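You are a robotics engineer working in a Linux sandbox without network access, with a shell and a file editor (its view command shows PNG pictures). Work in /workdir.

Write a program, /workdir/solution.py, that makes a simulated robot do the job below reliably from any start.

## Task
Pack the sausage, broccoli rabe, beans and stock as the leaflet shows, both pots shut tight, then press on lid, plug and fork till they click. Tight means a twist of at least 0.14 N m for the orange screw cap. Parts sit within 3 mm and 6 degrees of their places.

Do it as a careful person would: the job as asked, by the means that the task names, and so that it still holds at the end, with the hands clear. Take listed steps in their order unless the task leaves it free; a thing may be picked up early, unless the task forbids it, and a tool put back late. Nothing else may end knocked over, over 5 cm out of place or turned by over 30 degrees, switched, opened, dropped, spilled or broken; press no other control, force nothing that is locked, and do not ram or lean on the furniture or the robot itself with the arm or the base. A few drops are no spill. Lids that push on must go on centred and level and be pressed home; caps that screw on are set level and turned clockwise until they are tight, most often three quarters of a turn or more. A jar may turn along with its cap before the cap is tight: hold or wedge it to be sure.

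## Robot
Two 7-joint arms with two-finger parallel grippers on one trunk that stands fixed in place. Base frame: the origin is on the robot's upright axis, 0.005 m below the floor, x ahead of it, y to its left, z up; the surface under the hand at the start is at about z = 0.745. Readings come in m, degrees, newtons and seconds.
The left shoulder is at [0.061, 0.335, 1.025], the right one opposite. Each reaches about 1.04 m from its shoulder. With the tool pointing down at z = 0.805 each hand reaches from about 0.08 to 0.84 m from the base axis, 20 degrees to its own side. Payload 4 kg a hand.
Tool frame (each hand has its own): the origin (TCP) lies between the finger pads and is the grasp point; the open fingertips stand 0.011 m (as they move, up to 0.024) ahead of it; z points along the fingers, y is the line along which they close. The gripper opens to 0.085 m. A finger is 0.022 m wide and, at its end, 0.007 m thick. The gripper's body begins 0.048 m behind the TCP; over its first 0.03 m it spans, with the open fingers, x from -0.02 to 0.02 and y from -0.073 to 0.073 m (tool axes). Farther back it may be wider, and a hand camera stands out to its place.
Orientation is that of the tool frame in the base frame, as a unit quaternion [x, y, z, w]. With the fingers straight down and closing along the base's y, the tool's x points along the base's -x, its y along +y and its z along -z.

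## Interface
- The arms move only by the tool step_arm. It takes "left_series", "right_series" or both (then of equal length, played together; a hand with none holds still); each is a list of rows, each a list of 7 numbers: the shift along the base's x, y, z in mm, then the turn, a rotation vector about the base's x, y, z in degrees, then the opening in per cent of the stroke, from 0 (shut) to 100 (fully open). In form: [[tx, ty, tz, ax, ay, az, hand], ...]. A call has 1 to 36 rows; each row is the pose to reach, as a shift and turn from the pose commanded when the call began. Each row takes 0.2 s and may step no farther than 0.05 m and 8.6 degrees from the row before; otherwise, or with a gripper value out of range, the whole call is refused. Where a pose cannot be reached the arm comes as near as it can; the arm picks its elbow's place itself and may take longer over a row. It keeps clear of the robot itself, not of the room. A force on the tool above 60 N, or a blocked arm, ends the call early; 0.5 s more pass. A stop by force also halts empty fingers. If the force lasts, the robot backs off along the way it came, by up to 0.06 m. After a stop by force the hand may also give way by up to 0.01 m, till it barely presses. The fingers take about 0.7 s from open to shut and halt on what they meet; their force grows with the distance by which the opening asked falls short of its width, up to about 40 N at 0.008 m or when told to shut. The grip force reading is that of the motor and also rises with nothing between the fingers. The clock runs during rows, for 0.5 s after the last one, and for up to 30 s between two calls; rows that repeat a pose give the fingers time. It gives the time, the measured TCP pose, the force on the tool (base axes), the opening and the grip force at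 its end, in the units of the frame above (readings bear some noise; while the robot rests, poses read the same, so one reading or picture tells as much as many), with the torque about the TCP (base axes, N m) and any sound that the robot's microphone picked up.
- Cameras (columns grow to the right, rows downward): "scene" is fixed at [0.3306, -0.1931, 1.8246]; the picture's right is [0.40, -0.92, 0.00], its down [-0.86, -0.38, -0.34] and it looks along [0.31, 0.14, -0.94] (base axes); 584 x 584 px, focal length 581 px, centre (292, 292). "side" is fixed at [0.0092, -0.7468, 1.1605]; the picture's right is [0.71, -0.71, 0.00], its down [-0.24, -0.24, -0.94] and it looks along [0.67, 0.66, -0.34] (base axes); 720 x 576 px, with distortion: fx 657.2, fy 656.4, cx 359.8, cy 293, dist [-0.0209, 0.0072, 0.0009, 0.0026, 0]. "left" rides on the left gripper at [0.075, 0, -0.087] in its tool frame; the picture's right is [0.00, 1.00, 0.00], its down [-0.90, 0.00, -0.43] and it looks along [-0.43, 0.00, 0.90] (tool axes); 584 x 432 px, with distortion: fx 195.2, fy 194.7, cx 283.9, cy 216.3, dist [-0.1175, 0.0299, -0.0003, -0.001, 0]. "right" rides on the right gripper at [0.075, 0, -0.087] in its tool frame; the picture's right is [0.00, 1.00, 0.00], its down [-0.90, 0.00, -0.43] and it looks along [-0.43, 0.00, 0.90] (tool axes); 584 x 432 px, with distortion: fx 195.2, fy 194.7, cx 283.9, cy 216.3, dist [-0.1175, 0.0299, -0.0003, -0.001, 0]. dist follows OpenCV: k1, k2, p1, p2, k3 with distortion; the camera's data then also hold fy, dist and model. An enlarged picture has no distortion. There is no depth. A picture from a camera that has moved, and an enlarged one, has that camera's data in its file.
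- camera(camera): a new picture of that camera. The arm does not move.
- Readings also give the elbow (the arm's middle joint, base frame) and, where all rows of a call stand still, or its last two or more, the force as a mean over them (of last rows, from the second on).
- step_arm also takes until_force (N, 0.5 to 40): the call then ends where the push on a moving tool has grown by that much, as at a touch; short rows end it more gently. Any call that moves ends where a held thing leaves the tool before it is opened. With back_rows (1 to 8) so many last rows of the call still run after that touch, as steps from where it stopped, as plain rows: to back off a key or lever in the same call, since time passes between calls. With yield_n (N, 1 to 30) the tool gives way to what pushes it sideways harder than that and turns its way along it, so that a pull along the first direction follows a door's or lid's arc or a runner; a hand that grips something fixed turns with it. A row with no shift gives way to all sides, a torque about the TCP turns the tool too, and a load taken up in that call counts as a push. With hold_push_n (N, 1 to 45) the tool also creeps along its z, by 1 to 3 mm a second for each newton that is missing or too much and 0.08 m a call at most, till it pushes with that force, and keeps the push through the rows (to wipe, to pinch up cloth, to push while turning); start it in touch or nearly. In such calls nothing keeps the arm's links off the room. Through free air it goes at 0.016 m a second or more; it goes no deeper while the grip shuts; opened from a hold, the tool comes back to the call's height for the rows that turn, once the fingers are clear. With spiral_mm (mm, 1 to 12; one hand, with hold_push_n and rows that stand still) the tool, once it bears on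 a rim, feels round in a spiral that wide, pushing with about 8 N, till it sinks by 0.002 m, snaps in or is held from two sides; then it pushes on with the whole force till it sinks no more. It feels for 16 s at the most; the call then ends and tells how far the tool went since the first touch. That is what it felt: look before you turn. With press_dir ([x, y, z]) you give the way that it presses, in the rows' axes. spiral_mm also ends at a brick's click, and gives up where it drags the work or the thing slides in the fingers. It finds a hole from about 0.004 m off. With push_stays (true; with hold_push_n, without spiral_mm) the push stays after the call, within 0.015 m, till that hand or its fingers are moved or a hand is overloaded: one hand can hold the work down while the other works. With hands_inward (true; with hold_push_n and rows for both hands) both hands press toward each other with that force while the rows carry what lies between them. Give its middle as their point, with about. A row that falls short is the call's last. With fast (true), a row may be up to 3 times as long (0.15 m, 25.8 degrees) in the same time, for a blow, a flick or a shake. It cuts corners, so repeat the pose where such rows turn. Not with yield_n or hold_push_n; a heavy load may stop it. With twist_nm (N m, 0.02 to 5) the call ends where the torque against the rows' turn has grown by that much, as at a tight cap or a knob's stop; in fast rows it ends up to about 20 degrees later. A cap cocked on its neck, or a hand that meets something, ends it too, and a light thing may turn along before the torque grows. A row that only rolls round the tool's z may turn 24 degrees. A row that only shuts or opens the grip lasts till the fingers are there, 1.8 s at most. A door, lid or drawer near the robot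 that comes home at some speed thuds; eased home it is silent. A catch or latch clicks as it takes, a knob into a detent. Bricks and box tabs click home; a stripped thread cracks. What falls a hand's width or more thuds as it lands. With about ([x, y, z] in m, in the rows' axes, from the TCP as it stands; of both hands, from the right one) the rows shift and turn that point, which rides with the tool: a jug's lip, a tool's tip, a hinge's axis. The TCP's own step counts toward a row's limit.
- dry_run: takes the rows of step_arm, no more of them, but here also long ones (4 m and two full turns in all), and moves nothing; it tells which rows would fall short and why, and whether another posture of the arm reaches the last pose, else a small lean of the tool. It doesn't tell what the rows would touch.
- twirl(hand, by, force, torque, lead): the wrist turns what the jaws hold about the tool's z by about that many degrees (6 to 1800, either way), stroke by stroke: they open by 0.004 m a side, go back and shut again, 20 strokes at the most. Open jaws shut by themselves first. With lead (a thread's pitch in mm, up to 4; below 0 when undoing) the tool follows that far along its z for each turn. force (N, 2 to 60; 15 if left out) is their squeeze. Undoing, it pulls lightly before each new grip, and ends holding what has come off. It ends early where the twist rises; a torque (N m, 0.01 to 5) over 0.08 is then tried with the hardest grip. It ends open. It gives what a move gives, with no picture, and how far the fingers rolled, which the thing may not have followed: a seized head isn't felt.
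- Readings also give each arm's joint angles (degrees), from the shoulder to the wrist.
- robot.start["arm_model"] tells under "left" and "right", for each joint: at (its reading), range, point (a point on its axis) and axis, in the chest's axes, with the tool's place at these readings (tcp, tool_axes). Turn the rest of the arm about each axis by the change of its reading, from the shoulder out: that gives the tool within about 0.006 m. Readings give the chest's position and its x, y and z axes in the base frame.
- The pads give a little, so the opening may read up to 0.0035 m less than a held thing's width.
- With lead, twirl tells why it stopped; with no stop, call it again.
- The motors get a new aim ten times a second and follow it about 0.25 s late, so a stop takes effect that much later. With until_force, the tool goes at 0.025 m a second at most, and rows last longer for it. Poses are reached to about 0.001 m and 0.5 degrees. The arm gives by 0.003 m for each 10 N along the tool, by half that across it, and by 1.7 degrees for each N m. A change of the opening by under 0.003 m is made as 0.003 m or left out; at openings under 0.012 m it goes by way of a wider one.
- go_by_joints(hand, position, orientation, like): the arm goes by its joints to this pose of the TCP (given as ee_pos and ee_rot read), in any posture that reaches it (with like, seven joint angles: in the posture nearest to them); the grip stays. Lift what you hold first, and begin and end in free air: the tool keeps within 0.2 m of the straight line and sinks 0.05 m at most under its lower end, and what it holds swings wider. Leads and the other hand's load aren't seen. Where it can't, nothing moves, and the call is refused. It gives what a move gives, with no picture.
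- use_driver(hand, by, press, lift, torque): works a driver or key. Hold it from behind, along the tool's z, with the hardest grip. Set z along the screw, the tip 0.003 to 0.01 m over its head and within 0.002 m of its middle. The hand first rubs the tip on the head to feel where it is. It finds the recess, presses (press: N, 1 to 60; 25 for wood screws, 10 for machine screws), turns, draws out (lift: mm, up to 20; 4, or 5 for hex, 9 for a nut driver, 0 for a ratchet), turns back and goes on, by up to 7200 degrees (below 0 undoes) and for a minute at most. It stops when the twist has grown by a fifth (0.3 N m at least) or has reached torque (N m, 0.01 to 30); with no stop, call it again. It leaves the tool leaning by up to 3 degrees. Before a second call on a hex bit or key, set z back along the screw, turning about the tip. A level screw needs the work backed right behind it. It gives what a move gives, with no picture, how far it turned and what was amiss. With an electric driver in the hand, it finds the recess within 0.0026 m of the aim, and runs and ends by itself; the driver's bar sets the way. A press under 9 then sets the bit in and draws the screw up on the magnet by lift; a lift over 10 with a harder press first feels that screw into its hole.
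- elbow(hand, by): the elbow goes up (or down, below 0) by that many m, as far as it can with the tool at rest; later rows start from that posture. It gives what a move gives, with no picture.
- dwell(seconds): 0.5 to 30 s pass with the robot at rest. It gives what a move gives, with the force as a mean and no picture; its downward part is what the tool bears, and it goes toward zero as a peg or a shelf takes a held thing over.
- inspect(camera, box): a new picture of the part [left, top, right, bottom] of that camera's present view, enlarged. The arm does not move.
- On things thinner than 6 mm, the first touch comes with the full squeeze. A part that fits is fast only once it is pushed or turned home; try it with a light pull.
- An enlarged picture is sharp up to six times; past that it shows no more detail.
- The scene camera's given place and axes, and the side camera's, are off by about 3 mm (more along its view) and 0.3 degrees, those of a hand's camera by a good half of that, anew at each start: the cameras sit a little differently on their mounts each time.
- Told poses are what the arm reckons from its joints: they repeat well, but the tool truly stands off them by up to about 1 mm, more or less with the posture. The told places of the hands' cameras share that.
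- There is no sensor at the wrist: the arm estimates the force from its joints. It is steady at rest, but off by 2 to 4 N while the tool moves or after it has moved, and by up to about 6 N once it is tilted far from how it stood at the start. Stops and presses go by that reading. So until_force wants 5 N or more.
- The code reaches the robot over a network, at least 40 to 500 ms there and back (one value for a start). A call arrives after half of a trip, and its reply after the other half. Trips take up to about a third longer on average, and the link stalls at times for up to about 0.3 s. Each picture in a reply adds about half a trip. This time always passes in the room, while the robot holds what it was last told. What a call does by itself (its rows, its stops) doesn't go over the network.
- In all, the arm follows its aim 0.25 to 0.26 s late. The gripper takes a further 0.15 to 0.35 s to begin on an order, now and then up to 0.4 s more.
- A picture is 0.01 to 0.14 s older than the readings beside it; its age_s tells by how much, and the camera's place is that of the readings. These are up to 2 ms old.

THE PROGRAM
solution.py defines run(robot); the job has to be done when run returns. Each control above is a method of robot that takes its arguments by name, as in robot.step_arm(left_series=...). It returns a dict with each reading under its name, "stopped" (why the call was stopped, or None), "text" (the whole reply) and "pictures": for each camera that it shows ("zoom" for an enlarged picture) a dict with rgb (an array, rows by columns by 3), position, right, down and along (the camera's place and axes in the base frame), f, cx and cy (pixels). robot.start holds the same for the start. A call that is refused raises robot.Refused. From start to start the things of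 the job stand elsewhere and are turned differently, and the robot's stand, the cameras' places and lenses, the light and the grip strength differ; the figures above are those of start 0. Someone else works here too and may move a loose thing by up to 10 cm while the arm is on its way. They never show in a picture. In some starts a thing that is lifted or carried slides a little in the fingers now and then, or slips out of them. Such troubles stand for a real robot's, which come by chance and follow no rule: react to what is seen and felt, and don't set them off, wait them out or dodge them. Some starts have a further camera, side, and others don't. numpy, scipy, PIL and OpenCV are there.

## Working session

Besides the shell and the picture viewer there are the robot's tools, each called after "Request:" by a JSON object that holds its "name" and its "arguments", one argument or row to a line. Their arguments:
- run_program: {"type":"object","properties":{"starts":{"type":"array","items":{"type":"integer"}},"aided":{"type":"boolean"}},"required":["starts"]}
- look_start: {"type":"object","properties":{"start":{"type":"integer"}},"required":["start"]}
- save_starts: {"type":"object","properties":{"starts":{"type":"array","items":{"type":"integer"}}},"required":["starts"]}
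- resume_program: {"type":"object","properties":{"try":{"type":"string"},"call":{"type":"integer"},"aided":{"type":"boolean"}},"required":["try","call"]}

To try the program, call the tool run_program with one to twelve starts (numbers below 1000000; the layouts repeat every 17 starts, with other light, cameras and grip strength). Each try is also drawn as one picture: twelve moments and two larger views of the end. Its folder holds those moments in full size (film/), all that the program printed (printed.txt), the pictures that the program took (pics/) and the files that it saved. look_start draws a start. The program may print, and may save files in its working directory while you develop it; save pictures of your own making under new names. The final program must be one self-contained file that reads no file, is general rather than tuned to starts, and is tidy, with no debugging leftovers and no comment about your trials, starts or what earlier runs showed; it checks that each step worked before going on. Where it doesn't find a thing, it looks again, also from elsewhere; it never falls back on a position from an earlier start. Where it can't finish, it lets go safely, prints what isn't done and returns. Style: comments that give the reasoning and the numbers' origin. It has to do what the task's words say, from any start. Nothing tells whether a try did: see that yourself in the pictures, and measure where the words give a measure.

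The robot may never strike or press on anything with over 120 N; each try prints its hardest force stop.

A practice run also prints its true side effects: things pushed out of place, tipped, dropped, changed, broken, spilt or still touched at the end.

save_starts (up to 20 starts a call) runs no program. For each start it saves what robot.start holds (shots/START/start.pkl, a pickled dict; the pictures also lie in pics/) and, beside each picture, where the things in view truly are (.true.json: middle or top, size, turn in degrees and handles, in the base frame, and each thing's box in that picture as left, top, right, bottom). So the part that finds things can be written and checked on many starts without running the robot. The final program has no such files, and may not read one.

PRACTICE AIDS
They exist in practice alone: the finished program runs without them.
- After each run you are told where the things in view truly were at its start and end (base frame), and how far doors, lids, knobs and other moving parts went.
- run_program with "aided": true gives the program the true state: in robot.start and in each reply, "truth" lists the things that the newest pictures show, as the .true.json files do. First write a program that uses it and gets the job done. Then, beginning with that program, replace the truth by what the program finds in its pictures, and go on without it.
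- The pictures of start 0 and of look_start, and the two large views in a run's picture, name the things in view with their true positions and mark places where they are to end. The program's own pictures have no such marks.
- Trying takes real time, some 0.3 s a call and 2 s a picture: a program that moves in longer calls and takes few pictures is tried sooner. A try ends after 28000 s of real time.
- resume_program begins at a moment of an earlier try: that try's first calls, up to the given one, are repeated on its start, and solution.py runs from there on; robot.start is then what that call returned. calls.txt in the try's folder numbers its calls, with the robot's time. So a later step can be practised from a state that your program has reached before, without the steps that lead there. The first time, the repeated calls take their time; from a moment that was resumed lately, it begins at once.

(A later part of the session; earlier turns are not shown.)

```bash
cd /workdir && cat src/30_* src/40_*
```

```text
# ---------------------------------------------------------------------------------------- arms

DOWN = turn(x=180)          # fingers straight down, camera toward +x
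STROKE = 85.0
PAD_HALF = 11.0             # half a finger's width
PAD_THICK = 7.5
WRIST = 309.6               # from the wrist's centre to the TCP, by the arm model
SPAN = (252.0, 729.0)       # shoulder to wrist with the elbow just inside its range of 2..145
TWIST_LIMIT = 160.0         # the last joint stops at 175
BEND_LIMIT = 108.0          # the wrist bends to 117
UPPER_ARM, FOREARM = 420.8, 314.3


def tip_ahead(gap):
    """How far the fingertips stand ahead of the TCP: they swing on 57.5 mm links, from 11 mm
    when open to 24 mm when shut."""
    return np.sqrt(57.5 ** 2 - (gap / 2 - 5.7) ** 2) - 33.0


def hand_pieces(gap):
    """The corners of the gripper's convex pieces in the tool frame, as its camera shows them:
    a pad, its narrower back, and the knuckle that flares out from 38 mm above the tip."""
    tip, inner = tip_ahead(gap), gap / 2
    finger = [grid((-PAD_HALF, PAD_HALF), (inner, inner + PAD_THICK), (tip, tip - 37.5)),
              grid((-7.5, 7.5), (inner + PAD_THICK, inner + 13.3), (tip - 6.5, tip - 38)),
              np.vstack([grid((-13.5, 13.5), (inner + 2, inner + 13.3), [tip - 38]),
                         grid((-13.5, 13.5), (inner + 2, inner + 31.5), [tip - 48])]),
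              np.vstack([grid((-20, 20), (inner + 2, inner + 31.5), [tip - 48]),
                         grid((-20, 20), (5, max(63, inner + 31.5)), [-80])])]
    return finger + [piece * [1, -1, 1] for piece in finger] + [
        grid((-20, 20), (-40, 40), (-48, -80))]


@lru_cache(maxsize=None)
def hand_points(gap):
    """Points on the hand for clearance checks: close enough on the fingers that no rib of the
    box fits between two of them, sparser on the palm, the wrist and the camera."""
    points = []
    for piece in hand_pieces(gap):
        for a, b in itertools.combinations(range(8), 2):
            if a ^ b in (1, 2, 4):
                low = min(piece[a, 2], piece[b, 2]) > tip_ahead(gap) - 49
                count = int(norm(piece[a] - piece[b]) / (3.5 if low else 12)) + 2
                points.append(np.linspace(piece[a], piece[b], count))
    camera = grid((-23, 0, 23), (-23, 0, 23), (2, -26))
    points += [rings((40, -78), (48, -130), (48, -190), (48, -250), count=10),
               apply(shift(75, 0, -87) @ turn(y=-25.5), camera)]
    return np.unique(np.vstack(points).round(2), axis=0)


class Arm:
    """One arm. It keeps the commanded pose, because rows count from that and not from the
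    measured one."""

    def __init__(self, robot, side):
        self.robot, self.side = robot, side
        self.reading = robot.start
        self.aim, self.opening = self.pose, min(self.gap, STROKE)
        self.clicks = 0
        self.outward = outward = 1 if side == "left" else -1
        self.shoulder = np.array([60.0, 330.0 * outward, 1024.7])
        # Beside the trunk the arm hides nothing of the table from the scene camera.
        self.home = shift(250, 650 * outward, 1000) @ turn(z=60 * outward) @ DOWN

    def read(self, name):
        return np.array(self.reading[f"{self.side}_{name}"], float)

    @property
    def pose(self):
        pose = shift(*self.read("ee_pos") * 1000)
        pose[:3, :3] = Rotation.from_quat(self.read("ee_rot")).as_matrix()
        return pose

    @property
    def gap(self):
        return float(self.read("finger_gap")) * 1000

    @property
    def force(self):
        return self.read("wrist_force")

    def twist(self, poses):
        """The tool's turn against the line from the shoulder: near enough the last joint's."""
        yaw = np.arctan2(poses[..., 1, 0] + poses[..., 0, 1], poses[..., 0, 0] - poses[..., 1, 1])
        return wrap(np.degrees(yaw) - heading(poses[..., :3, 3] - self.shoulder))

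    def polar(self, pose):
        """Azimuth, radius and height about the shoulder, then the tool's lean and twist."""
        offset = pose[:2, 3] - self.shoulder[:2]
        tipped = lean(apply(turn(z=-heading(offset)), -pose[:3, 2]))
        return np.r_[heading(offset), norm(offset), pose[2, 3], tipped[:2], self.twist(pose)]

    def from_polar(self, azimuth, radius, height, lean_x, lean_y, twist):
        return (shift(*self.shoulder[:2]) @ turn(z=azimuth) @ shift(radius, 0, height)
                @ turn(lean_x, lean_y) @ turn(z=twist) @ DOWN)

    def wrist(self, poses):
        return poses[..., :3, 3] - WRIST * poses[..., :3, 2] - self.shoulder

    def reaches(self, poses, rise=0.0, spare=0.0):
        """Whether each pose, and the one that much above it, can be had with the elbow up."""
        wrist = self.wrist(poses)
        spans = norm([wrist, wrist + [0, 0, rise]], axis=-1)
        span = np.clip(spans[0], *SPAN)[..., None]
        along = wrist / span
        up = np.array([0, 0, 1.0]) - along[..., 2:] * along
        cos = (FOREARM ** 2 + span ** 2 - UPPER_ARM ** 2) / (2 * FOREARM * span)
        forearm = cos * along - np.sqrt(1 - cos ** 2) * up / norm(up, axis=-1, keepdims=True)
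        return (((spans > SPAN[0] + spare) & (spans < SPAN[1] - spare)).all(0)
                & ((forearm * poses[..., :3, 2]).sum(-1) > np.cos(np.radians(BEND_LIMIT)))
                & (np.abs(self.twist(poses)) < TWIST_LIMIT - spare))

    def within_reach(self, pose):
        """The pose, drawn level toward the shoulder or away from it as far as the arm needs."""
        wrist = self.wrist(pose)
        span = np.clip(norm(wrist), SPAN[0] + 2, SPAN[1] - 2)
        level = np.sqrt(span ** 2 - wrist[2] ** 2)
        return shift(*wrist[:2] * (level / norm(wrist[:2]) - 1)) @ pose

    def follow(self, poses, **guards):
        """Goes through the poses, one row each. False if it was stopped on the way."""
        for first in range(0, len(poses), 24):      # keeps a call's turn under half a circle
            some = poses[first:first + 24]
            rows = [[*map(float, between(self.aim, pose)), float(self.opening / STROKE * 100)]
                    for pose in some]
            self.reading = self.robot.step_arm(**{f"{self.side}_series": rows}, **guards)
            text = self.reading["text"]
            self.clicks += bool(re.search("^heard.*(snap|click)", text, re.MULTILINE))
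            if self.reading["stopped"] or "out of reach" in text:
                self.aim = self.pose
                return False
            self.aim = some[-1]
        return True

    def line(self, goal, step=15.0, rest=1, **guards):
        """Goes straight to the goal and rests there for some rows, as the arm follows late."""
        way = between(self.aim, goal)
        count = int(max(norm(way[:3]) / step, norm(way[3:]) / 7)) + 1
        poses = [moved(self.aim, way * (row + 1) / count) for row in range(count)]
        return self.follow(poses + [goal] * rest, **guards)

    def route(self, goal, height, inward=0.0):
        """Poses up to the height, round the shoulder and down to the goal, bowed inward by that
        much. Going by azimuth and twist keeps the last joint off its stop; starting and ending
        softly keeps open pots calm."""
        start, end = self.polar(self.aim), self.polar(goal)
        if abs(start[5]) > 140 and start[5] * self.outward * self.read("joint angles")[6] > 0:
            start[5] -= 360 * np.sign(start[5])     # the joint is wound the other way round
        corners = np.array([start, start, end, end])
        corners[1:3, 2] = np.maximum(corners[1:3, 2], height)
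        poses = []
        for a, b, bow in zip(corners, corners[1:], (0, inward, 0)):
            way = b - a
            length = norm([np.radians(way[0]) * max(a[1], b[1]), abs(way[1]) + np.pi * bow, way[2]])
            angle = abs(way[0] + way[5]) + norm(way[3:5]) + abs(way[0]) * np.radians(
                max(norm(a[3:5]), norm(b[3:5])))
            if length > 0.5 or angle > 0.2:
                speed = np.convolve(np.ones(int(max(length / 40, angle / 6.5)) + 1), np.ones(3))
                for share in np.cumsum(speed) / speed.sum():
                    polar = a + way * share
                    polar[1] -= bow * np.sin(np.pi * share)
                    poses.append(self.within_reach(self.from_polar(*polar)))
        return poses + [goal] * 2

    def lower(self, goal, slow):
        """Straight down to the goal or to a touch, the last stretch at 7 mm a second so that the
        touch is gentle. 6 N is just above what the force reading strays by."""
        near = shift(z=slow) @ goal
        count = max(int((self.aim[2, 3] - near[2, 3]) / 5), 0)
        poses = [moved(self.aim, between(self.aim, near) * (row + 1) / count)
                 for row in range(count)]
        heights = np.arange(0, min(slow, self.aim[2, 3] - goal[2, 3]), 1.4)[::-1]
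        return self.follow(poses + [shift(z=z) @ goal for z in heights] + [goal], until_force=6.0)

    def rise(self, by):
        return self.line(self.within_reach(shift(z=by) @ self.aim))

    def loaded(self, force):
        """The aim that makes the tool, now just touching, push down with about that force.
        The arm gives by 1 mm for each newton at 870 mm from the shoulder and less nearer in. It
        also gives outward; aiming a third as far inward keeps the box from sliding."""
        azimuth, radius = self.polar(self.aim)[:2]
        depth = force * radius / 870
        return shift(*apply(turn(z=azimuth), [-0.33 * depth, 0, -depth])) @ self.aim

    def push(self, force):
        """Pushes what the jaws hold down, then eases off where it has got to."""
        start = self.aim
        self.line(self.loaded(force), step=4)
        self.line(shift(z=min(self.pose[2, 3] - start[2, 3], 0)) @ start, step=8)

    def press(self, force):
        """One push, too short for the arm to take itself for blocked, and back to a bare touch."""
        start, way = self.aim, between(self.aim, self.loaded(force))
        shares = (0.15, 0.35, 0.55, 0.8, 1, 1, 0.6, 0.3, 0.1, 0)
        if not self.follow([moved(start, way * share) for share in shares]):
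            self.line(start)

    def jaws(self, gap):
        """Sets the opening and waits for the fingers, which may begin up to 0.75 s late."""
        if abs(gap - self.opening) < 0.1:
            return
        self.opening = gap
        self.follow([self.aim] * 3)
        for _ in range(4):
            before = self.gap
            if abs(before - gap) < 1 and self.read("gripper_force") < 3:
                break
            self.follow([self.aim])
            if abs(self.gap - before) < 0.4:
                break

    def grip(self, hold):
        """Shuts the jaws on a part no harder than it needs: a bundle is up to 2 mm narrower one
        way than another. The jaws make no step under 3 mm, so each new try starts from open."""
        for tighter in (0, 1.2, 2.4) if hold.squeeze else (0,):
            if tighter:
                self.jaws(hold.free)
            self.jaws(hold.squeeze - tighter)
            if self.read("gripper_force") > 3.5:
                break
        return self.holds(hold)

    def holds(self, hold):
        return max(hold.width - 3, 1) < self.gap < hold.width + 5.5 and self.read("gripper_force") > 2

    def raise_elbow(self):
        """Turning the tool lets the elbow sink sideways; the reach checks assume it is up."""
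        if abs(self.read("joint angles")[2]) > 20 and apart(self.aim, self.home) > 20:
            self.reading = self.robot.elbow(hand=self.side, by=0.3)

    def unwind(self):
        """At home: back to the plain posture, shoulder forward and elbow up. A move by the joints
        swings the hand about, so it is made nowhere else."""
        self.reading = self.robot.go_by_joints(
            hand=self.side, position=(self.home[:3, 3] / 1000).tolist(),
            orientation=Rotation.from_matrix(self.home[:3, :3]).as_quat().tolist(),
            like=[-60.0 * self.outward, 11.0, 0.0, 103.0, 0.0, 66.0, 0.0])
        self.aim = self.pose if self.reading["stopped"] else self.home
# ------------------------------------------------------------------------------------- cameras

def camera_pose(picture):
    pose = shift(*np.array(picture["position"], float) * 1000)
    pose[:3, :3] = np.array([picture["right"], picture["down"], picture["along"]], float).T
    return pose


def project(picture, pose, points):
    """Where points fall in a picture; those behind the lens land far outside it."""
    x, y, depth = apply(inv(pose), points).T
    x, y = x / np.maximum(depth, 1e-3), y / np.maximum(depth, 1e-3)
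    if picture.get("dist") is not None:
        k1, k2, p1, p2, k3 = picture["dist"]
        r2 = np.minimum(x * x + y * y, 9.0)
        radial = 1 + r2 * (k1 + r2 * (k2 + r2 * k3))
        x, y = (x * radial + 2 * p1 * x * y + p2 * (r2 + 2 * x * x),
                y * radial + 2 * p2 * x * y + p1 * (r2 + 2 * y * y))
    pixels = np.c_[x * picture["f"] + picture["cx"],
                   y * picture.get("fy", picture["f"]) + picture["cy"]]
    return np.clip(pixels - 0.5, -2e4, 2e4)


def sample(image, pixels):
    return cv2.remap(image, np.float32(pixels), None, cv2.INTER_LINEAR,
                     borderMode=cv2.BORDER_REPLICATE)


class View:
    """A picture with the place of its camera."""

    def __init__(self, camera, picture, pose, covers):
        self.camera, self.picture = camera, picture
        self.screens = []       # (pose, solids) that may stand between the camera and a part
        self.contrast = 1.0     # what is left of it where the picture is taken through the lid
        self.place(pose)
        self.rgb = cv2.GaussianBlur(np.asarray(picture["rgb"], np.float32), (0, 0), 0.8)
        self.size = np.array(self.rgb.shape[1::-1])
        self.covered = cv2.dilate(self.paint(covers), np.ones((5, 5), np.uint8))

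    def place(self, pose):
        self.pose, self.eye = pose, pose[:3, 3]

    def pixels(self, points):
        return project(self.picture, self.pose, points)

    def colours(self, points):
        """The picture at a sheet of points."""
        return sample(self.rgb, self.pixels(points.reshape(-1, 3)).reshape(*points.shape[:2], 2))

    def tones(self, colours):
        red, green, blue = np.moveaxis(np.log(colours + 8), -1, 0)     # 8 tames grain in the dark
        return np.stack([red - green, blue - green, green], -1) - self.camera.cast

    def paint(self, pieces):
        """A mask of the convex pieces."""
        mask = np.zeros(self.rgb.shape[:2], np.uint8)
        for piece in pieces:
            cv2.fillConvexPoly(mask, cv2.convexHull(np.int32(self.pixels(piece).round())), 1)
        return mask

    def under(self, mask, pixels):
        column, row = np.clip(pixels.round(), 0, self.size - 1).astype(int).T
        return mask[row, column] > 0

    def shows(self, pixels):
        inside = ((pixels > 2) & (pixels < self.size - 3)).all(1)
        return inside & ~self.under(self.covered, pixels)

    def screened(self, points):
        rays = (self.eye - points) / norm(self.eye - points, axis=1, keepdims=True)
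        steps = (points[:, None] + np.arange(4, 75, 4)[:, None] * rays[:, None]).reshape(-1, 3)
        hidden = np.zeros(len(steps), bool)
        for pose, solids in self.screens:
            hidden |= distance(apply(inv(pose), steps), solids) < 1
        return hidden.reshape(len(points), -1).any(1)

    def cover(self, kind, pose):
        """Leaves a thing out of all that is sought in this picture from now on, unless other
        things may lie on it."""
        if kind not in (BOX, BOARD, LID, RACK):
            mask = self.paint([apply(pose, piece) for piece in kind.edges[0].pieces])
            self.covered |= cv2.dilate(mask, np.ones((3, 3), np.uint8))


class Camera:
    """The scene camera, or the one on an arm's hand."""

    def __init__(self, robot, name, arm=None):
        self.robot, self.name, self.arm = robot, name, arm
        self.lens = robot.start["pictures"][name]
        self.mount = inv(self.carrier) @ camera_pose(self.lens)
        self.stood = self.carrier       # the carrier's pose at the last picture
        self.error = np.eye(4)          # takes the told place to the true one, in carrier axes
        self.cast = np.array([0.07, -0.06, 4.75])       # the room's light is warm

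    @property
    def carrier(self):
        return self.arm.pose if self.arm else np.eye(4)

    def look(self, points=None, margin=0.0):
        """A new picture; with points, one enlarged round them."""
        if points is None:
            picture = self.robot.camera(camera=self.name)["pictures"][self.name]
        else:
            pose = self.carrier @ self.mount
            size = np.array(np.shape(self.lens["rgb"])[1::-1])
            pixels = np.clip(project(self.lens, pose, points), 0, size)
            border = 2 * margin * self.lens["f"] / norm(points.mean(0) - pose[:3, 3])
            share = np.clip(((np.ptp(pixels, axis=0) + border) / size).max(), 1 / 6, 1)
            corner = np.clip((pixels.min(0) + pixels.max(0) - share * size) / 2,
                             0, (1 - share) * size)
            box = [int(edge) for edge in (*corner, *(corner + share * size))]
            picture = self.robot.inspect(camera=self.name, box=box)["pictures"]["zoom"]
        # The picture is newer than the last reading, so it tells better where the hand rests.
        self.stood = camera_pose(picture) @ inv(self.mount)
        covers = hand_pieces(self.arm.gap) if self.arm else []
        return View(self, picture, self.stood @ self.error @ self.mount,
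                    [apply(self.stood, piece) for piece in covers])

    def balance(self, view):
        """Takes this camera's colour cast and brightness from the blue table top."""
        for spread in (0.09, 0.06, 0.04):
            off = view.tones(view.rgb[view.covered == 0]) - [-0.12, 0.08, 0]
            table = (norm(off[:, :2], axis=1) < spread) & (np.abs(off[:, 2]) < 0.7)
            if table.sum() > 1000:
                self.cast = self.cast + np.median(off[table], axis=0)
```

```bash
cd /workdir && cat src/50_* src/60_*
```

```text
# ----------------------------------------------------------------------------- fitting outlines

def outline(view, pieces, spacing):
    """Points along the pieces' joint outline, with the way along it and the way out of it."""
    found = []
    for piece in pieces:
        local = apply(inv(view.pose), piece)
        flat = np.float32(local[:, :2] / np.maximum(local[:, 2:], 1))
        corners = piece[cv2.convexHull(flat, returnPoints=False)[:, 0]]
        sides = np.roll(corners, -1, axis=0) - corners
        rays = (corners - view.eye) / norm(corners - view.eye, axis=1, keepdims=True)
        out = np.cross(sides, rays)
        lengths = norm(out, axis=1) + 1e-9          # as foreshortened in the picture
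        marks = np.arange(spacing / 2, lengths.sum(), spacing)
        side = np.searchsorted(np.cumsum(lengths), marks)
        along, out = sides[side] / lengths[side, None], out[side] / lengths[side, None]
        points = corners[side] + along * (marks - np.cumsum(lengths)[side] + lengths[side])[:, None]
        others = view.paint([other for other in pieces if other is not piece])
        free = ~view.under(others, view.pixels(points + out))
        found.append(np.stack([points, along, out])[:, free])
    return np.concatenate(found, axis=1)


def trace(view, edge, pose, span, sharp):
    """Seeks the edge within a span to both sides of where the pose puts it: roughly by colour,
    or sharply by the steepest change. Gives points, their way out, offsets and their merit,
    which is below zero where the point is hidden."""
    pieces = [apply(pose, piece) for piece in edge.pieces]
    spacing = np.clip(np.ptp(np.vstack(edge.pieces), axis=0).max() / 40, 0.6, 3)
    points, along, out = outline(view, pieces, spacing)
    offsets = np.arange(-16, 17) * span / 12
    sheet = points[:, None] + offsets[:, None] * out[:, None]
    colours = np.mean([view.colours(sheet + aside * spacing * along[:, None])
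                       for aside in (-0.4, 0, 0.4)], axis=0)
    match = edge.colour.match(view.tones(colours))

    def sides(values, near, far):
        return [np.mean([values[:, 4 + way * k:29 + way * k] for k in range(near, far + 1)], axis=0)
                for way in (-1, 1)]

    inner, outer = sides(match, 1, 4)
    merit = outer - inner if edge.sort == "window" else inner - outer
    bright = colours.mean(2)
    level = bright.mean(1, keepdims=True) + 20
    if edge.sort == "line":
        merit = (bright[:, 4:29] - np.maximum(*sides(bright, 4, 4))) / level * 25
    elif edge.sort == "rim":
        merit = np.subtract(*sides(bright, 1, 3)) / level * 8 / view.contrast
    elif sharp and edge.sort != "tangle":
        change = norm(np.subtract(*sides(colours, 1, 3)), axis=2) / level
        merit = change * (2 + 4 * np.clip(merit.max(1, keepdims=True), 0, 1))
    weighed = merit * (1 - 0.4 * (offsets[4:29] / span) ** 2)
    best = weighed.argmax(1)
    peak = np.maximum(merit - 0.7 * merit[np.arange(len(best)), best, None], 0) * (
        np.abs(np.arange(25) - best[:, None]) < 4) + 1e-9
    shown = (view.shows(view.pixels(points)) & view.shows(view.pixels(points + 1.5 * out))
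             & ~view.screened(points))
    return (points, out, peak @ offsets[4:29] / peak.sum(1),
            np.where(shown, np.clip(weighed.max(1), 0, 1), -1))


def fit(views, kind, pose, doubt, span=8):
    """Moves a pose till the thing's outline lies on the pictures' edges. Doubt is how far the
    pose may be off, along and about its length, its width and the vertical; it settles what the
    pictures leave open, mainly depth. Also gives the share of the outline in view that the pictures bear out."""
    guess = pose
    axes = np.kron(np.eye(2), turn(z=heading(pose[:3, 1]) - 90)[:3, :3])
    stiffness = axes / np.square(doubt) @ axes.T
    finest = max(1.5, 2 * min(norm(pose[:3, 3] - view.eye) / view.picture["f"] for view in views))
    stages = [(wide, False) for wide in (32, 32, 16, 16, 8, 8, 4) if wide <= span]
    for span, sharp in stages + [(finest + 1, True), (finest, True), (finest, True)]:
        traces = [trace(view, edge, pose, span, sharp) for view in views for edge in kind.edges
                  if edge.sort not in (("mass",) if sharp else ("rim", "line"))]
        points, out, offset, merit = map(np.concatenate, zip(*traces))
        slopes = np.c_[out, np.radians(np.cross(points - pose[:3, 3], out))]
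        step = np.zeros(6)
        # Neighbouring points err alike, so the whole outline counts as some 20 measurements.
        for scatter in np.geomspace(span, max(span / 6, 1.5 * kind.rough), 4):
            weight = np.maximum(merit, 0) ** 2 * 20 / len(merit) * (1.5 / scatter) ** 2 / (
                1 + ((offset - slopes @ step) / scatter) ** 2) ** 2
            step = np.linalg.solve(slopes.T * weight @ slopes + stiffness,
                                   slopes.T * weight @ offset + stiffness @ between(pose, guess))
        pose = moved(pose, step)
    borne = (merit > 0.3) & (np.abs(offset - slopes @ step) < finest / 4 + 1.5 * kind.rough)
    return pose, borne.sum() / max((merit >= 0).sum(), 0.3 * len(merit))


def figure(kind, pose, paint):
    """Masks of where the thing shows its colour, and of a band round that where it should not.
    The band is widest at the ends, so that a piece of something longer is no match."""
    middle = kind.points.mean(0)
    body, *inner = kind.edges
    inside = paint([apply(pose, piece) for piece in body.pieces])
    for edge in inner:
        if edge.sort == "window":
            inside &= 1 - paint([apply(pose, piece) for piece in edge.pieces])
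    size = np.ptp(kind.points[:, :2], axis=0)
    growth = np.r_[1 + np.clip(0.35 * size, 12, 40) / size, 1]
    return inside > 0, paint([apply(pose, middle + (piece - middle) * growth)
                              for piece in body.pieces]) > inside


def likeness(view, kind, pose):
    """How well the colours bear the pose out, from 0 to 1."""
    means = []
    for mask in figure(kind, pose, view.paint):
        match = kind.edges[0].colour.match(view.tones(view.rgb[mask & (view.covered == 0)]))
        means.append(match.sum() / max(len(match), 0.4 * mask.sum(), 1))
    return means[0] - means[1]


def posture(view, kind, pose, doubt, span):
    """Fits a thing that may lie either way round, or the plug, which may lie on its side."""
    def clarity(result):
        merit = np.concatenate([trace(view, edge, result[0], 2.0, True)[3]
                                for edge in kind.marks or kind.edges])
        return np.where(merit < 0, 0.3, merit).mean() + (0 if kind.marks else result[1])

    guesses = [pose, pose @ turn(z=180)] if kind.period == 360 else [pose]
    if kind is PLUG:        # lying, it rests on its flange and its knob, tipped by 99 degrees
        x, y, z = apply(pose, [0, 0, 11])
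        ground = z - (7.8 if tilt(pose) > 55 else 11)
        guesses += [shift(x, y, ground)] + [shift(x, y, ground + 7.8) @ turn(z=angle) @ turn(y=99)
                                            @ shift(z=-11) for angle in range(0, 360, 40)]
    return max((fit([view], kind, guess, doubt, span) for guess in guesses), key=clarity)


def candidates(view, kind, middle, radius, count, angles):
    """Rough poses where the thing may stand within a radius of the middle, the best first.
    The picture is laid flat at the thing's own height and matched with its figure at each turn."""
    size = np.ptp(kind.points[:, :2], axis=0).max()
    cell = max(2.0, size / 70)
    height = middle[2] + kind.points[:, 2].mean()
    half = int(0.8 * size / cell) + 8
    steps = np.arange(-radius - half * cell, radius + half * cell, cell)
    xs, ys = np.meshgrid(middle[0] + steps, middle[1] + steps)
    sheet = np.stack([xs, ys, np.full_like(xs, height)], -1)
    shown = view.shows(view.pixels(sheet.reshape(-1, 3))).reshape(xs.shape)
    match = np.where(shown, kind.edges[0].colour.match(view.tones(view.colours(sheet))), 0.25)

    def paint(pieces):
        mask = np.zeros((2 * half + 1,) * 2, np.uint8)
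        for piece in pieces:
            rays = piece - view.eye
            flat = (view.eye + rays * (height - view.eye[2]) / rays[:, 2:] - middle)[:, :2]
            cv2.fillConvexPoly(mask, cv2.convexHull(np.int32((flat / cell + half).round())), 1)
        return mask

    best, turns = np.zeros(xs.shape), np.zeros(xs.shape)
    for angle in angles or range(0, kind.period or 1, 6):
        inside, band = figure(kind, shift(*middle) @ turn(z=angle), paint)
        pattern = inside / inside.sum() - band / max(band.sum(), 1)
        score = cv2.filter2D(np.float32(match), -1, np.float32(pattern))
        turns[score > best] = angle
        best = np.maximum(best, score)
    best[np.hypot(xs - middle[0], ys - middle[1]) > radius] = 0
    poses = []
    while len(poses) < count and best.max() > 0.2:
        peak = np.unravel_index(best.argmax(), best.shape)
        poses.append(shift(xs[peak], ys[peak], middle[2]) @ turn(z=turns[peak]))
        best[distance(apply(inv(poses[-1]), sheet.reshape(-1, 3)) * [1, 1, 0], kind.solids[:2])
             .reshape(xs.shape) < 15] = 0
    return poses


def seek(view, kind, middle, radius, count=1, angles=None, least=0.25):
    """The likeliest poses of so many things of a kind, upright on the level of the middle."""
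    span = 8 if np.ptp(kind.points) < 150 else 16 if np.ptp(kind.points) < 300 else 32
    rated = []
    for rough in candidates(view, kind, np.asarray(middle), radius, count + 3, angles):
        pose, support = fit([view], kind, rough, (20, 20, 0.5, 0.01, 0.01, 10), span)
        rated.append((likeness(view, kind, pose) * (0.5 + support), pose))
    poses = []
    for score, pose in sorted(rated, key=lambda pair: -pair[0]):
        if score > least and all(apart(pose, other) > 20 for other in poses):
            poses.append(pose)
    return poses[:count]
# ------------------------------------------------------------------------- the bench, and plans

@dataclass(eq=False)
class Thing:
    kind: Kind
    pose: np.ndarray
    clicked: bool = False
    corrections: int = 0    # how often it was to be set right in its place

    @property
    def lying(self):
        return tilt(self.pose) > 55


@dataclass
class Plan:
    """A grip, and the poses in which the part is taken and left. These are turned so that the
    grip suits them, which makes no odds to a part that is round or alike at both ends."""
    cost: float
    arm: Arm
    grip: np.ndarray        # the tool's pose in the part's axes
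    take: np.ndarray
    leave: np.ndarray
    goal: np.ndarray        # where the part is to end, whichever way round


def grips(thing, most_pitch):
    """(cost, grip) for the ways to hold a thing. The hand leans only about the line along which
    the jaws close, so that the pads stay flat on the part."""
    hold = HOLDS[thing.kind]

    def by_corner(x, z, pitch, corner):
        return (shift(x, 0, z) @ turn(y=pitch) @ DOWN
                @ shift(-corner * PAD_HALF, 0, -tip_ahead(hold.width)))

    if thing.lying:
        # To stand it up the hand leans one way as it takes it and the other as it leaves it,
        # with one corner of the pads just off the table each time.
        radius = hold.width / 2 - 1
        return [(5, by_corner(-side * radius, hold.tip + PAD_HALF * np.tan(np.radians(pitch)) - 1,
                              side * pitch, -side))
                for pitch in (30, 36, 42, 54) for side in (-1, 1) if most_pitch > 45
                ] + [(0, by_corner(-radius, hold.tip + PAD_HALF, 95, 0))] * (most_pitch > 95)
    found = []
    for pitch in (0, -10, 10, -20, 20, -30, 30, -45, -60):
        corner = np.sign(pitch)
        for rank, along in enumerate(hold.shifts if abs(pitch) <= most_pitch else ()):
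            grip = by_corner(along + corner * PAD_HALF * (1 - abs(pitch) / 65), hold.tip, pitch,
                             corner)
            ends = [grip, shift(along) @ turn(z=180) @ shift(-along) @ grip]
            sides = (-86.5, 86.5) if thing.kind is BOX else (0,)
            found += [(abs(pitch) / 5 + 2 * ((rank + 1) // 2), shift(y=side) @ end)
                      for end in ends[:2 if thing.kind.period == 360 else 1] for side in sides]
    return sorted(found, key=lambda pair: pair[0])


@lru_cache(maxsize=None)
def symmetries(kind, leaving):
    """Costs and turns that leave a part as it was. A sausage may also be rolled a little, and a
    bundle stood on the edge of its foot, from where it falls flat."""
    rolls = [(0, np.eye(4))]
    if kind is SAUSAGE:
        rolls += [(abs(roll) / 4, shift(z=12.5) @ turn(x=roll) @ shift(z=-12.5))
                  for roll in (-7, 7, -14, 14)]
    if kind is BUNDLE and leaving:
        rolls += [(5, shift(z=2.7) @ turn(x=roll)) for roll in (-8, 8)]
    costs, turns = zip(*[(cost, turn(z=angle) @ roll) for cost, roll in rolls
                         for angle in range(0, 360, kind.period or 15)])
    return np.array(costs), np.array(turns)


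def nearest(arms, pose):
    return min(arms, key=lambda arm: arm.polar(pose)[1])


class Bench:
    """What is known of the table and the things on it."""

    def __init__(self):
        self.level = 740.0      # the table top, until a hand camera has measured it
        self.things = []        # all that is not packed, the box too
        self.packed = []        # places that are filled
        self.ghosts = []        # what the scene camera showed and a close look did not
        self.overview = None    # the last scene picture with the arms out of the way

    def all(self, kind):
        return [thing for thing in self.things if thing.kind is kind]

    @property
    def box(self):
        return self.all(BOX)[0]

    @property
    def top(self):
        """What a carried part has to pass over."""
        return self.level + max([RIM] + [place.pose[2, 3] + place.kind.height
                                         for place in self.packed])

    def wanted(self, kind):
        return sum(place.kind is kind and place not in self.packed for place in PLACES)

    def box_sign(self):
        """What shows where the box stands, and its pose on the box."""
        if not self.wanted(LID):
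            return LID, shift(z=LID_TOP - 12.7)
        return BOX if self.wanted(DIVIDER) else DIVIDED_BOX, np.eye(4)

    def in_box(self, thing):
        x, y, _ = apply(inv(self.box.pose), thing.pose[:3, 3])
        return thing.kind is not BOX and abs(x) < 126 and abs(y) < 88

    def move_box(self, pose):
        """Takes in the box's new pose; what lies in it or on it has gone along."""
        change = pose @ inv(self.box.pose)
        for thing in [self.box, *filter(self.in_box, self.things)]:
            thing.pose = change @ thing.pose

    def add(self, kind, pose, eye):
        """Takes in a thing seen from afar. If it stands on something, it is nearer along the line
        of sight than it seemed."""
        thing, sight = Thing(kind, pose), eye - pose[:3, 3]
        if kind in HOLDS and kind not in (LID, DIVIDER):
            rise = np.mean(self.ground(thing)) - self.level
            thing.pose = shift(*sight * rise / sight[2]) @ pose
        self.things.append(thing)

    def lose(self, thing, how):
        """Forgets where a thing is, and gives the setback to raise."""
        self.things.remove(thing)
        self.ghosts.append(thing)
        return Setback(f"the {thing.kind.name} {how}")

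    def misfit(self, thing, place):
        """How far a part is from a place, as a share of the task's 3 mm and 6 degrees. A sausage
        may roll 2.3 mm to a rail whatever is done, so that counts for less."""
        off = between(place.pose, inv(self.box.pose) @ thing.pose @ min(
            symmetries(thing.kind, False)[1][:360 // (thing.kind.period or 15)],
            key=lambda spin: -(thing.pose @ spin)[:3, 0] @ (self.box.pose @ place.pose)[:3, 0]))
        off *= [1, 0.7, 1, 0, 1, 1] if thing.kind is SAUSAGE else [1] * 5 + [thing.kind.period > 0]
        return max(norm(off[:2]) / 3, norm(off[3:]) / 6, (off[2] - place.proud) / 3)

    def others(self, but):
        contents = [Thing(place.kind, self.box.pose @ place.pose) for place in self.packed]
        return [thing for thing in self.things + contents if thing is not but]

    def clearance(self, points, others):
        """The least distance from the points to the other things, up to 30 mm."""
        least = 30.0
        for thing in others:
            local = apply(inv(thing.pose), points)
            low, high = thing.kind.bounds
            near = local[((local > low - least) & (local < high + least)).all(1)]
            if len(near):
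                least = min(least, distance(near, thing.kind.solids).min())
                if least < -1:
                    break
        return least

    def ground(self, thing):
        """The lowest and the highest of what lies under a thing."""
        points = apply(thing.pose, thing.kind.shell * 1.1)
        levels = np.full(len(points), self.level)
        for other in self.others(thing):
            if other.kind in (BOARD, LID, BOX):
                base = other.kind.solids[0]
                over = distance(apply(inv(other.pose), points) * [1, 1, 0] + [0, 0, 1], [base]) < 0
                levels[over] = np.maximum(levels[over], other.pose[2, 3] + base[2] + base[5])
        return levels.min(), levels.max()

    def screens(self, kind):
        """What may hide a thing's outline from a hand camera."""
        if kind is DIVIDED_BOX:     # the food
            return [(self.box.pose, [block((-122, 122), (-85, 85), (0, 40))])]
        if kind in (BOX, LID):
            return []
        return [(self.box.pose, WALLS)] + [
            (thing.pose, thing.kind.solids) for thing in self.others(None)
            if thing.kind is RACK or thing.kind is DIVIDER and thing not in self.things]

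    def room(self, tool, gap, others):
        """The hand's clearance. The table may come close, as its height is well known."""
        points = apply(tool, hand_points(round(gap)))
        lowest = apply(tool, hand_points(round(max(gap - 8, 0))))[:, 2].min()
        return -99 if min(lowest, points[:, 2].min()) < self.level + 0.7 else self.clearance(
            points, others)

    def stance(self, arm, kind, grip, pose, others, leaving, spare):
        """(cost, stance) of the best way to have the part at a pose in this grip, or None.
        To take a part the jaws need more room, as its spot is less sure than its place."""
        hold, best = HOLDS[kind], None
        gap = hold.free + (0 if leaving else 4)
        sweeps = (0, -CAP_START / 2, -CAP_START) if leaving and kind is CAP else (0,)
        others = [other for other in others
                  if apart(other.pose, pose) < 170 + norm(other.kind.bounds[1][:2])]
        if not kind.period and tilt(pose) > 3:      # of a tipped one, start with its y level
            pose = pose @ turn(z=heading(pose[2, :2]))
        costs, turns = symmetries(kind, leaving)
        tools = np.array([pose @ turns @ turn(z=sweep) @ grip for sweep in sweeps])
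        costs = (costs + np.abs(arm.twist(tools[0])) / 60
                 + np.maximum(norm(arm.wrist(tools[0]), axis=1) - 600, 0) / 60)
        if apart(arm.aim, pose) < 60:       # a hand that is there already should not swing round
            cos = (np.einsum("nij,ij->n", tools[0][:, :3, :3], arm.aim[:3, :3]) - 1) / 2
            costs = costs + np.minimum(np.degrees(np.arccos(np.clip(cos, -1, 1))) / 10, 4)
        for index in sorted(np.flatnonzero(arm.reaches(tools, HOVER, spare).all(0)),
                            key=costs.item):
            for drop in hold.drops if leaving else (0,):
                cost = costs[index] + drop / 2
                if best and cost >= best[0]:
                    break
                room = min(self.room(shift(z=drop) @ tool, gap, others) for tool in tools[:, index])
                cost += max((2 if leaving else 6) - room, 0)
                if room > (0.3 if leaving else -1.0) and (not best or cost < best[0]):
                    best = cost, shift(z=drop) @ pose @ turns[index]
        return best

    def plan(self, arms, thing, goal, most_pitch, spare=6.0):
        """The best plan to bring a thing to a pose in one grip, or None."""
        others, best = self.others(thing), None
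        for (cost, grip), arm in itertools.product(grips(thing, most_pitch), arms):
            if best and cost >= best.cost:
                break
            take = self.stance(arm, thing.kind, grip, thing.pose, others, False, spare)
            leave = take and self.stance(arm, thing.kind, grip, goal, others, True, spare / 2)
            if leave and (not best or cost + take[0] + leave[0] < best.cost):
                best = Plan(cost + take[0] + leave[0], arm, grip, take[1], leave[1], goal)
        return best

    def spots(self, thing):
        """(clearance, pose) for the free spots to set a thing down: on the board, or where the
        scene picture shows the table or showed a part."""
        if thing.kind is LID:       # too large for those, but it lies well across the open box
            return [(30, self.box.pose @ shift(z=RIM) @ turn(z=angle)) for angle in (-90, 90)]
        if thing.kind is DIVIDER:   # it stands nowhere but in its rack
            return [(30, rack.pose @ slot) for rack in self.all(RACK) for slot in IN_RACK
                    if all(apart(rack.pose @ slot, other.pose) > 15
                           for other in self.all(DIVIDER) if other is not thing)]
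        others = self.others(thing)
        view, found = self.overview, []
        margin = 1 + 8 / thing.kind.bounds[1] * [1, 1, 0]
        for x, y, angle in grid(range(250, 800, 25), range(-550, 551, 25),
                                range(0, min(thing.kind.period, 180) or 1, 45)):
            pose = shift(x, y, self.level) @ turn(z=angle + heading(thing.pose[:3, 0]))
            foot = apply(pose, thing.kind.shell[::4] * margin)
            boards = [board for board in self.all(BOARD) if distance(
                apply(inv(board.pose), foot + [0, 0, 6]), BOARD.solids).max() < 0]
            if boards:
                pose, foot = shift(z=BOARD.height) @ pose, foot + [0, 0, BOARD.height]
            bare = (WOOD if boards else BLUE).match(view.tones(view.colours(foot[None])))[0] > 0.3
            if (bare | view.under(view.covered, view.pixels(foot))).mean() < 0.95:
                continue
            room = self.clearance(apply(pose, thing.kind.shell),
                                  [other for other in others if other not in boards])
            if room > 10:
                found += [(room, pose @ turn(z=end))
                          for end in range(0, thing.kind.period or 1, 180)]
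        return found

    def relay(self, arms, thing, goal):
        """A plan that brings a thing to a free spot from which it can go on to its goal: for
        the other hand to take it, or for a new grip. A thing that can't be stood up as it lies
        is first laid down facing the shoulder."""
        def awkward(spot):
            return (max(abs(nearest(arms, end).polar(spot[1])[1] - 500) for end in (thing.pose, goal))
                    - 8 * spot[0])

        spots = [pose for _, pose in sorted(self.spots(thing), key=awkward)]
        plans = []
        for spot in spots[:12] + spots[12::max(len(spots) // 40, 1)]:
            onward = self.without(thing).plan(arms, Thing(thing.kind, spot), goal,
                                              HOLDS[thing.kind].pitch, 12.0)
            first = onward and self.plan(arms, thing, spot, 60)
            if first:
                first.cost += onward.cost + 6
                plans.append(first)
                if len(plans) == 4:
                    break
        if plans:
            return min(plans, key=lambda plan: plan.cost)
        for spot, arm in itertools.product(spots[:5] if thing.lying else [], arms):
            swing = arm.polar(spot)[0] + 180 - heading(thing.pose[:3, 2])
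            laid = moved(thing.pose, np.r_[spot[:3, 3] - [*thing.pose[:2, 3], self.ground(thing)[1]],
                                           0, 0, swing])
            if first := self.plan(arms, thing, laid, 100):
                return first
        return None

    def choose(self, arms, places):
        """The next move toward filling one of these places: a thing, a plan, and the place,
        which is None if the thing only goes to a free spot for now. A part that lies astray in
        the box goes first, as it is in the others' way."""
        pairs = [(thing, place) for place in places for thing in self.all(place.kind)]
        moves = []
        for thing, place in [pair for pair in pairs if self.in_box(pair[0])] or pairs:
            goal = self.box.pose @ place.pose
            plan = self.plan(arms, thing, goal, HOLDS[place.kind].pitch)
            cost = (plan.cost if plan else 100) + self.in_box(thing) * apart(thing.pose, goal)
            moves.append((cost, thing, plan, place))
        _, thing, plan, place = min(moves, key=lambda move: move[0])
        if not plan or plan.cost > 12 and not self.in_box(thing):
            relay = self.relay(arms, thing, self.box.pose @ place.pose)
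            if relay and (not plan or relay.cost < plan.cost):
                return thing, relay, None
        return thing, plan, place

    def plan_slide(self, arms, goal):
        """A plan to slide the box to a pose; its contents go along."""
        kind, on_box = self.box_sign()
        kind = LID if kind is LID else BOX
        take, leave = self.box.pose @ on_box, goal @ on_box
        others = [thing for thing in self.others(self.box) if thing.kind is not kind]
        plans = [Plan(cost + abs(arm.twist(take @ grip)) / 60, arm, grip, take, leave, goal)
                 for (cost, grip), arm in itertools.product(grips(Thing(kind, take), 30), arms)
                 if arm.reaches(np.array([take, leave]) @ grip, HOVER, 4).all()
                 and self.room(take @ grip, HOLDS[kind].free + 8, others) > 2]
        return min(plans, key=lambda plan: plan.cost, default=None)

    def without(self, thing):
        bench = copy.copy(self)
        bench.things = [other for other in self.things if other is not thing]
        return bench

    def effort(self, arms, box):
        """What the remaining work in and right beside the box would cost, were it to stand there.
        What can't be got at counts 100."""
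        def cost_of(part, arms, others, leaving):
            return next((cost + way[0] for cost, grip in grips(part, HOLDS[part.kind].pitch)
                         for arm in arms if (way := self.stance(
                             arm, part.kind, grip, part.pose, others, leaving, 5))), 100)

        others = self.all(LEAFLET) + [Thing(BOX, box)]
        total = sum(cost_of(part, arms, others + self.all(BOARD), False)
                    for part in self.all(SAUSAGE) + self.all(FORK)
                    if self.clearance(apply(part.pose, part.kind.shell), others) < 25)
        for place in PLACES:
            part = Thing(place.kind, box @ place.pose)
            if place not in self.packed:
                total += cost_of(part, arms, others, True)
            others.append(part)
        return total

    def handier(self, arms):
        """A pose nearer the robot to which the box can slide so that more of its places come
        within reach, or None. Short slides are preferred: they need not be undone."""
        box = self.box
        best = (self.effort(arms, box.pose) - 50, None)
        if best[0] < 50:
            return None
        others = [thing for thing in self.things if thing is not box]
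        for far, side, angle in grid((25, 42, 70, 100), (0, -30, 30, -60, 60), (0, -10, 10, -22, 22)):
            way = np.r_[apply(turn(z=heading(-box.pose[:2, 3]) + side), [far, 0, 0]), 0, 0, angle]
            if all(self.clearance(apply(moved(box.pose, way * share), BOX.shell), others) > 7 * share
                   for share in (1, 0.65, 0.3)) and self.plan_slide(arms, moved(box.pose, way)):
                pose = moved(box.pose, way)
                cost = self.effort(arms, pose) + abs(angle) / 3 + 25 * (far > STRAY)
                best = min(best, (cost, pose), key=lambda pair: pair[0])
        return best[1]
```

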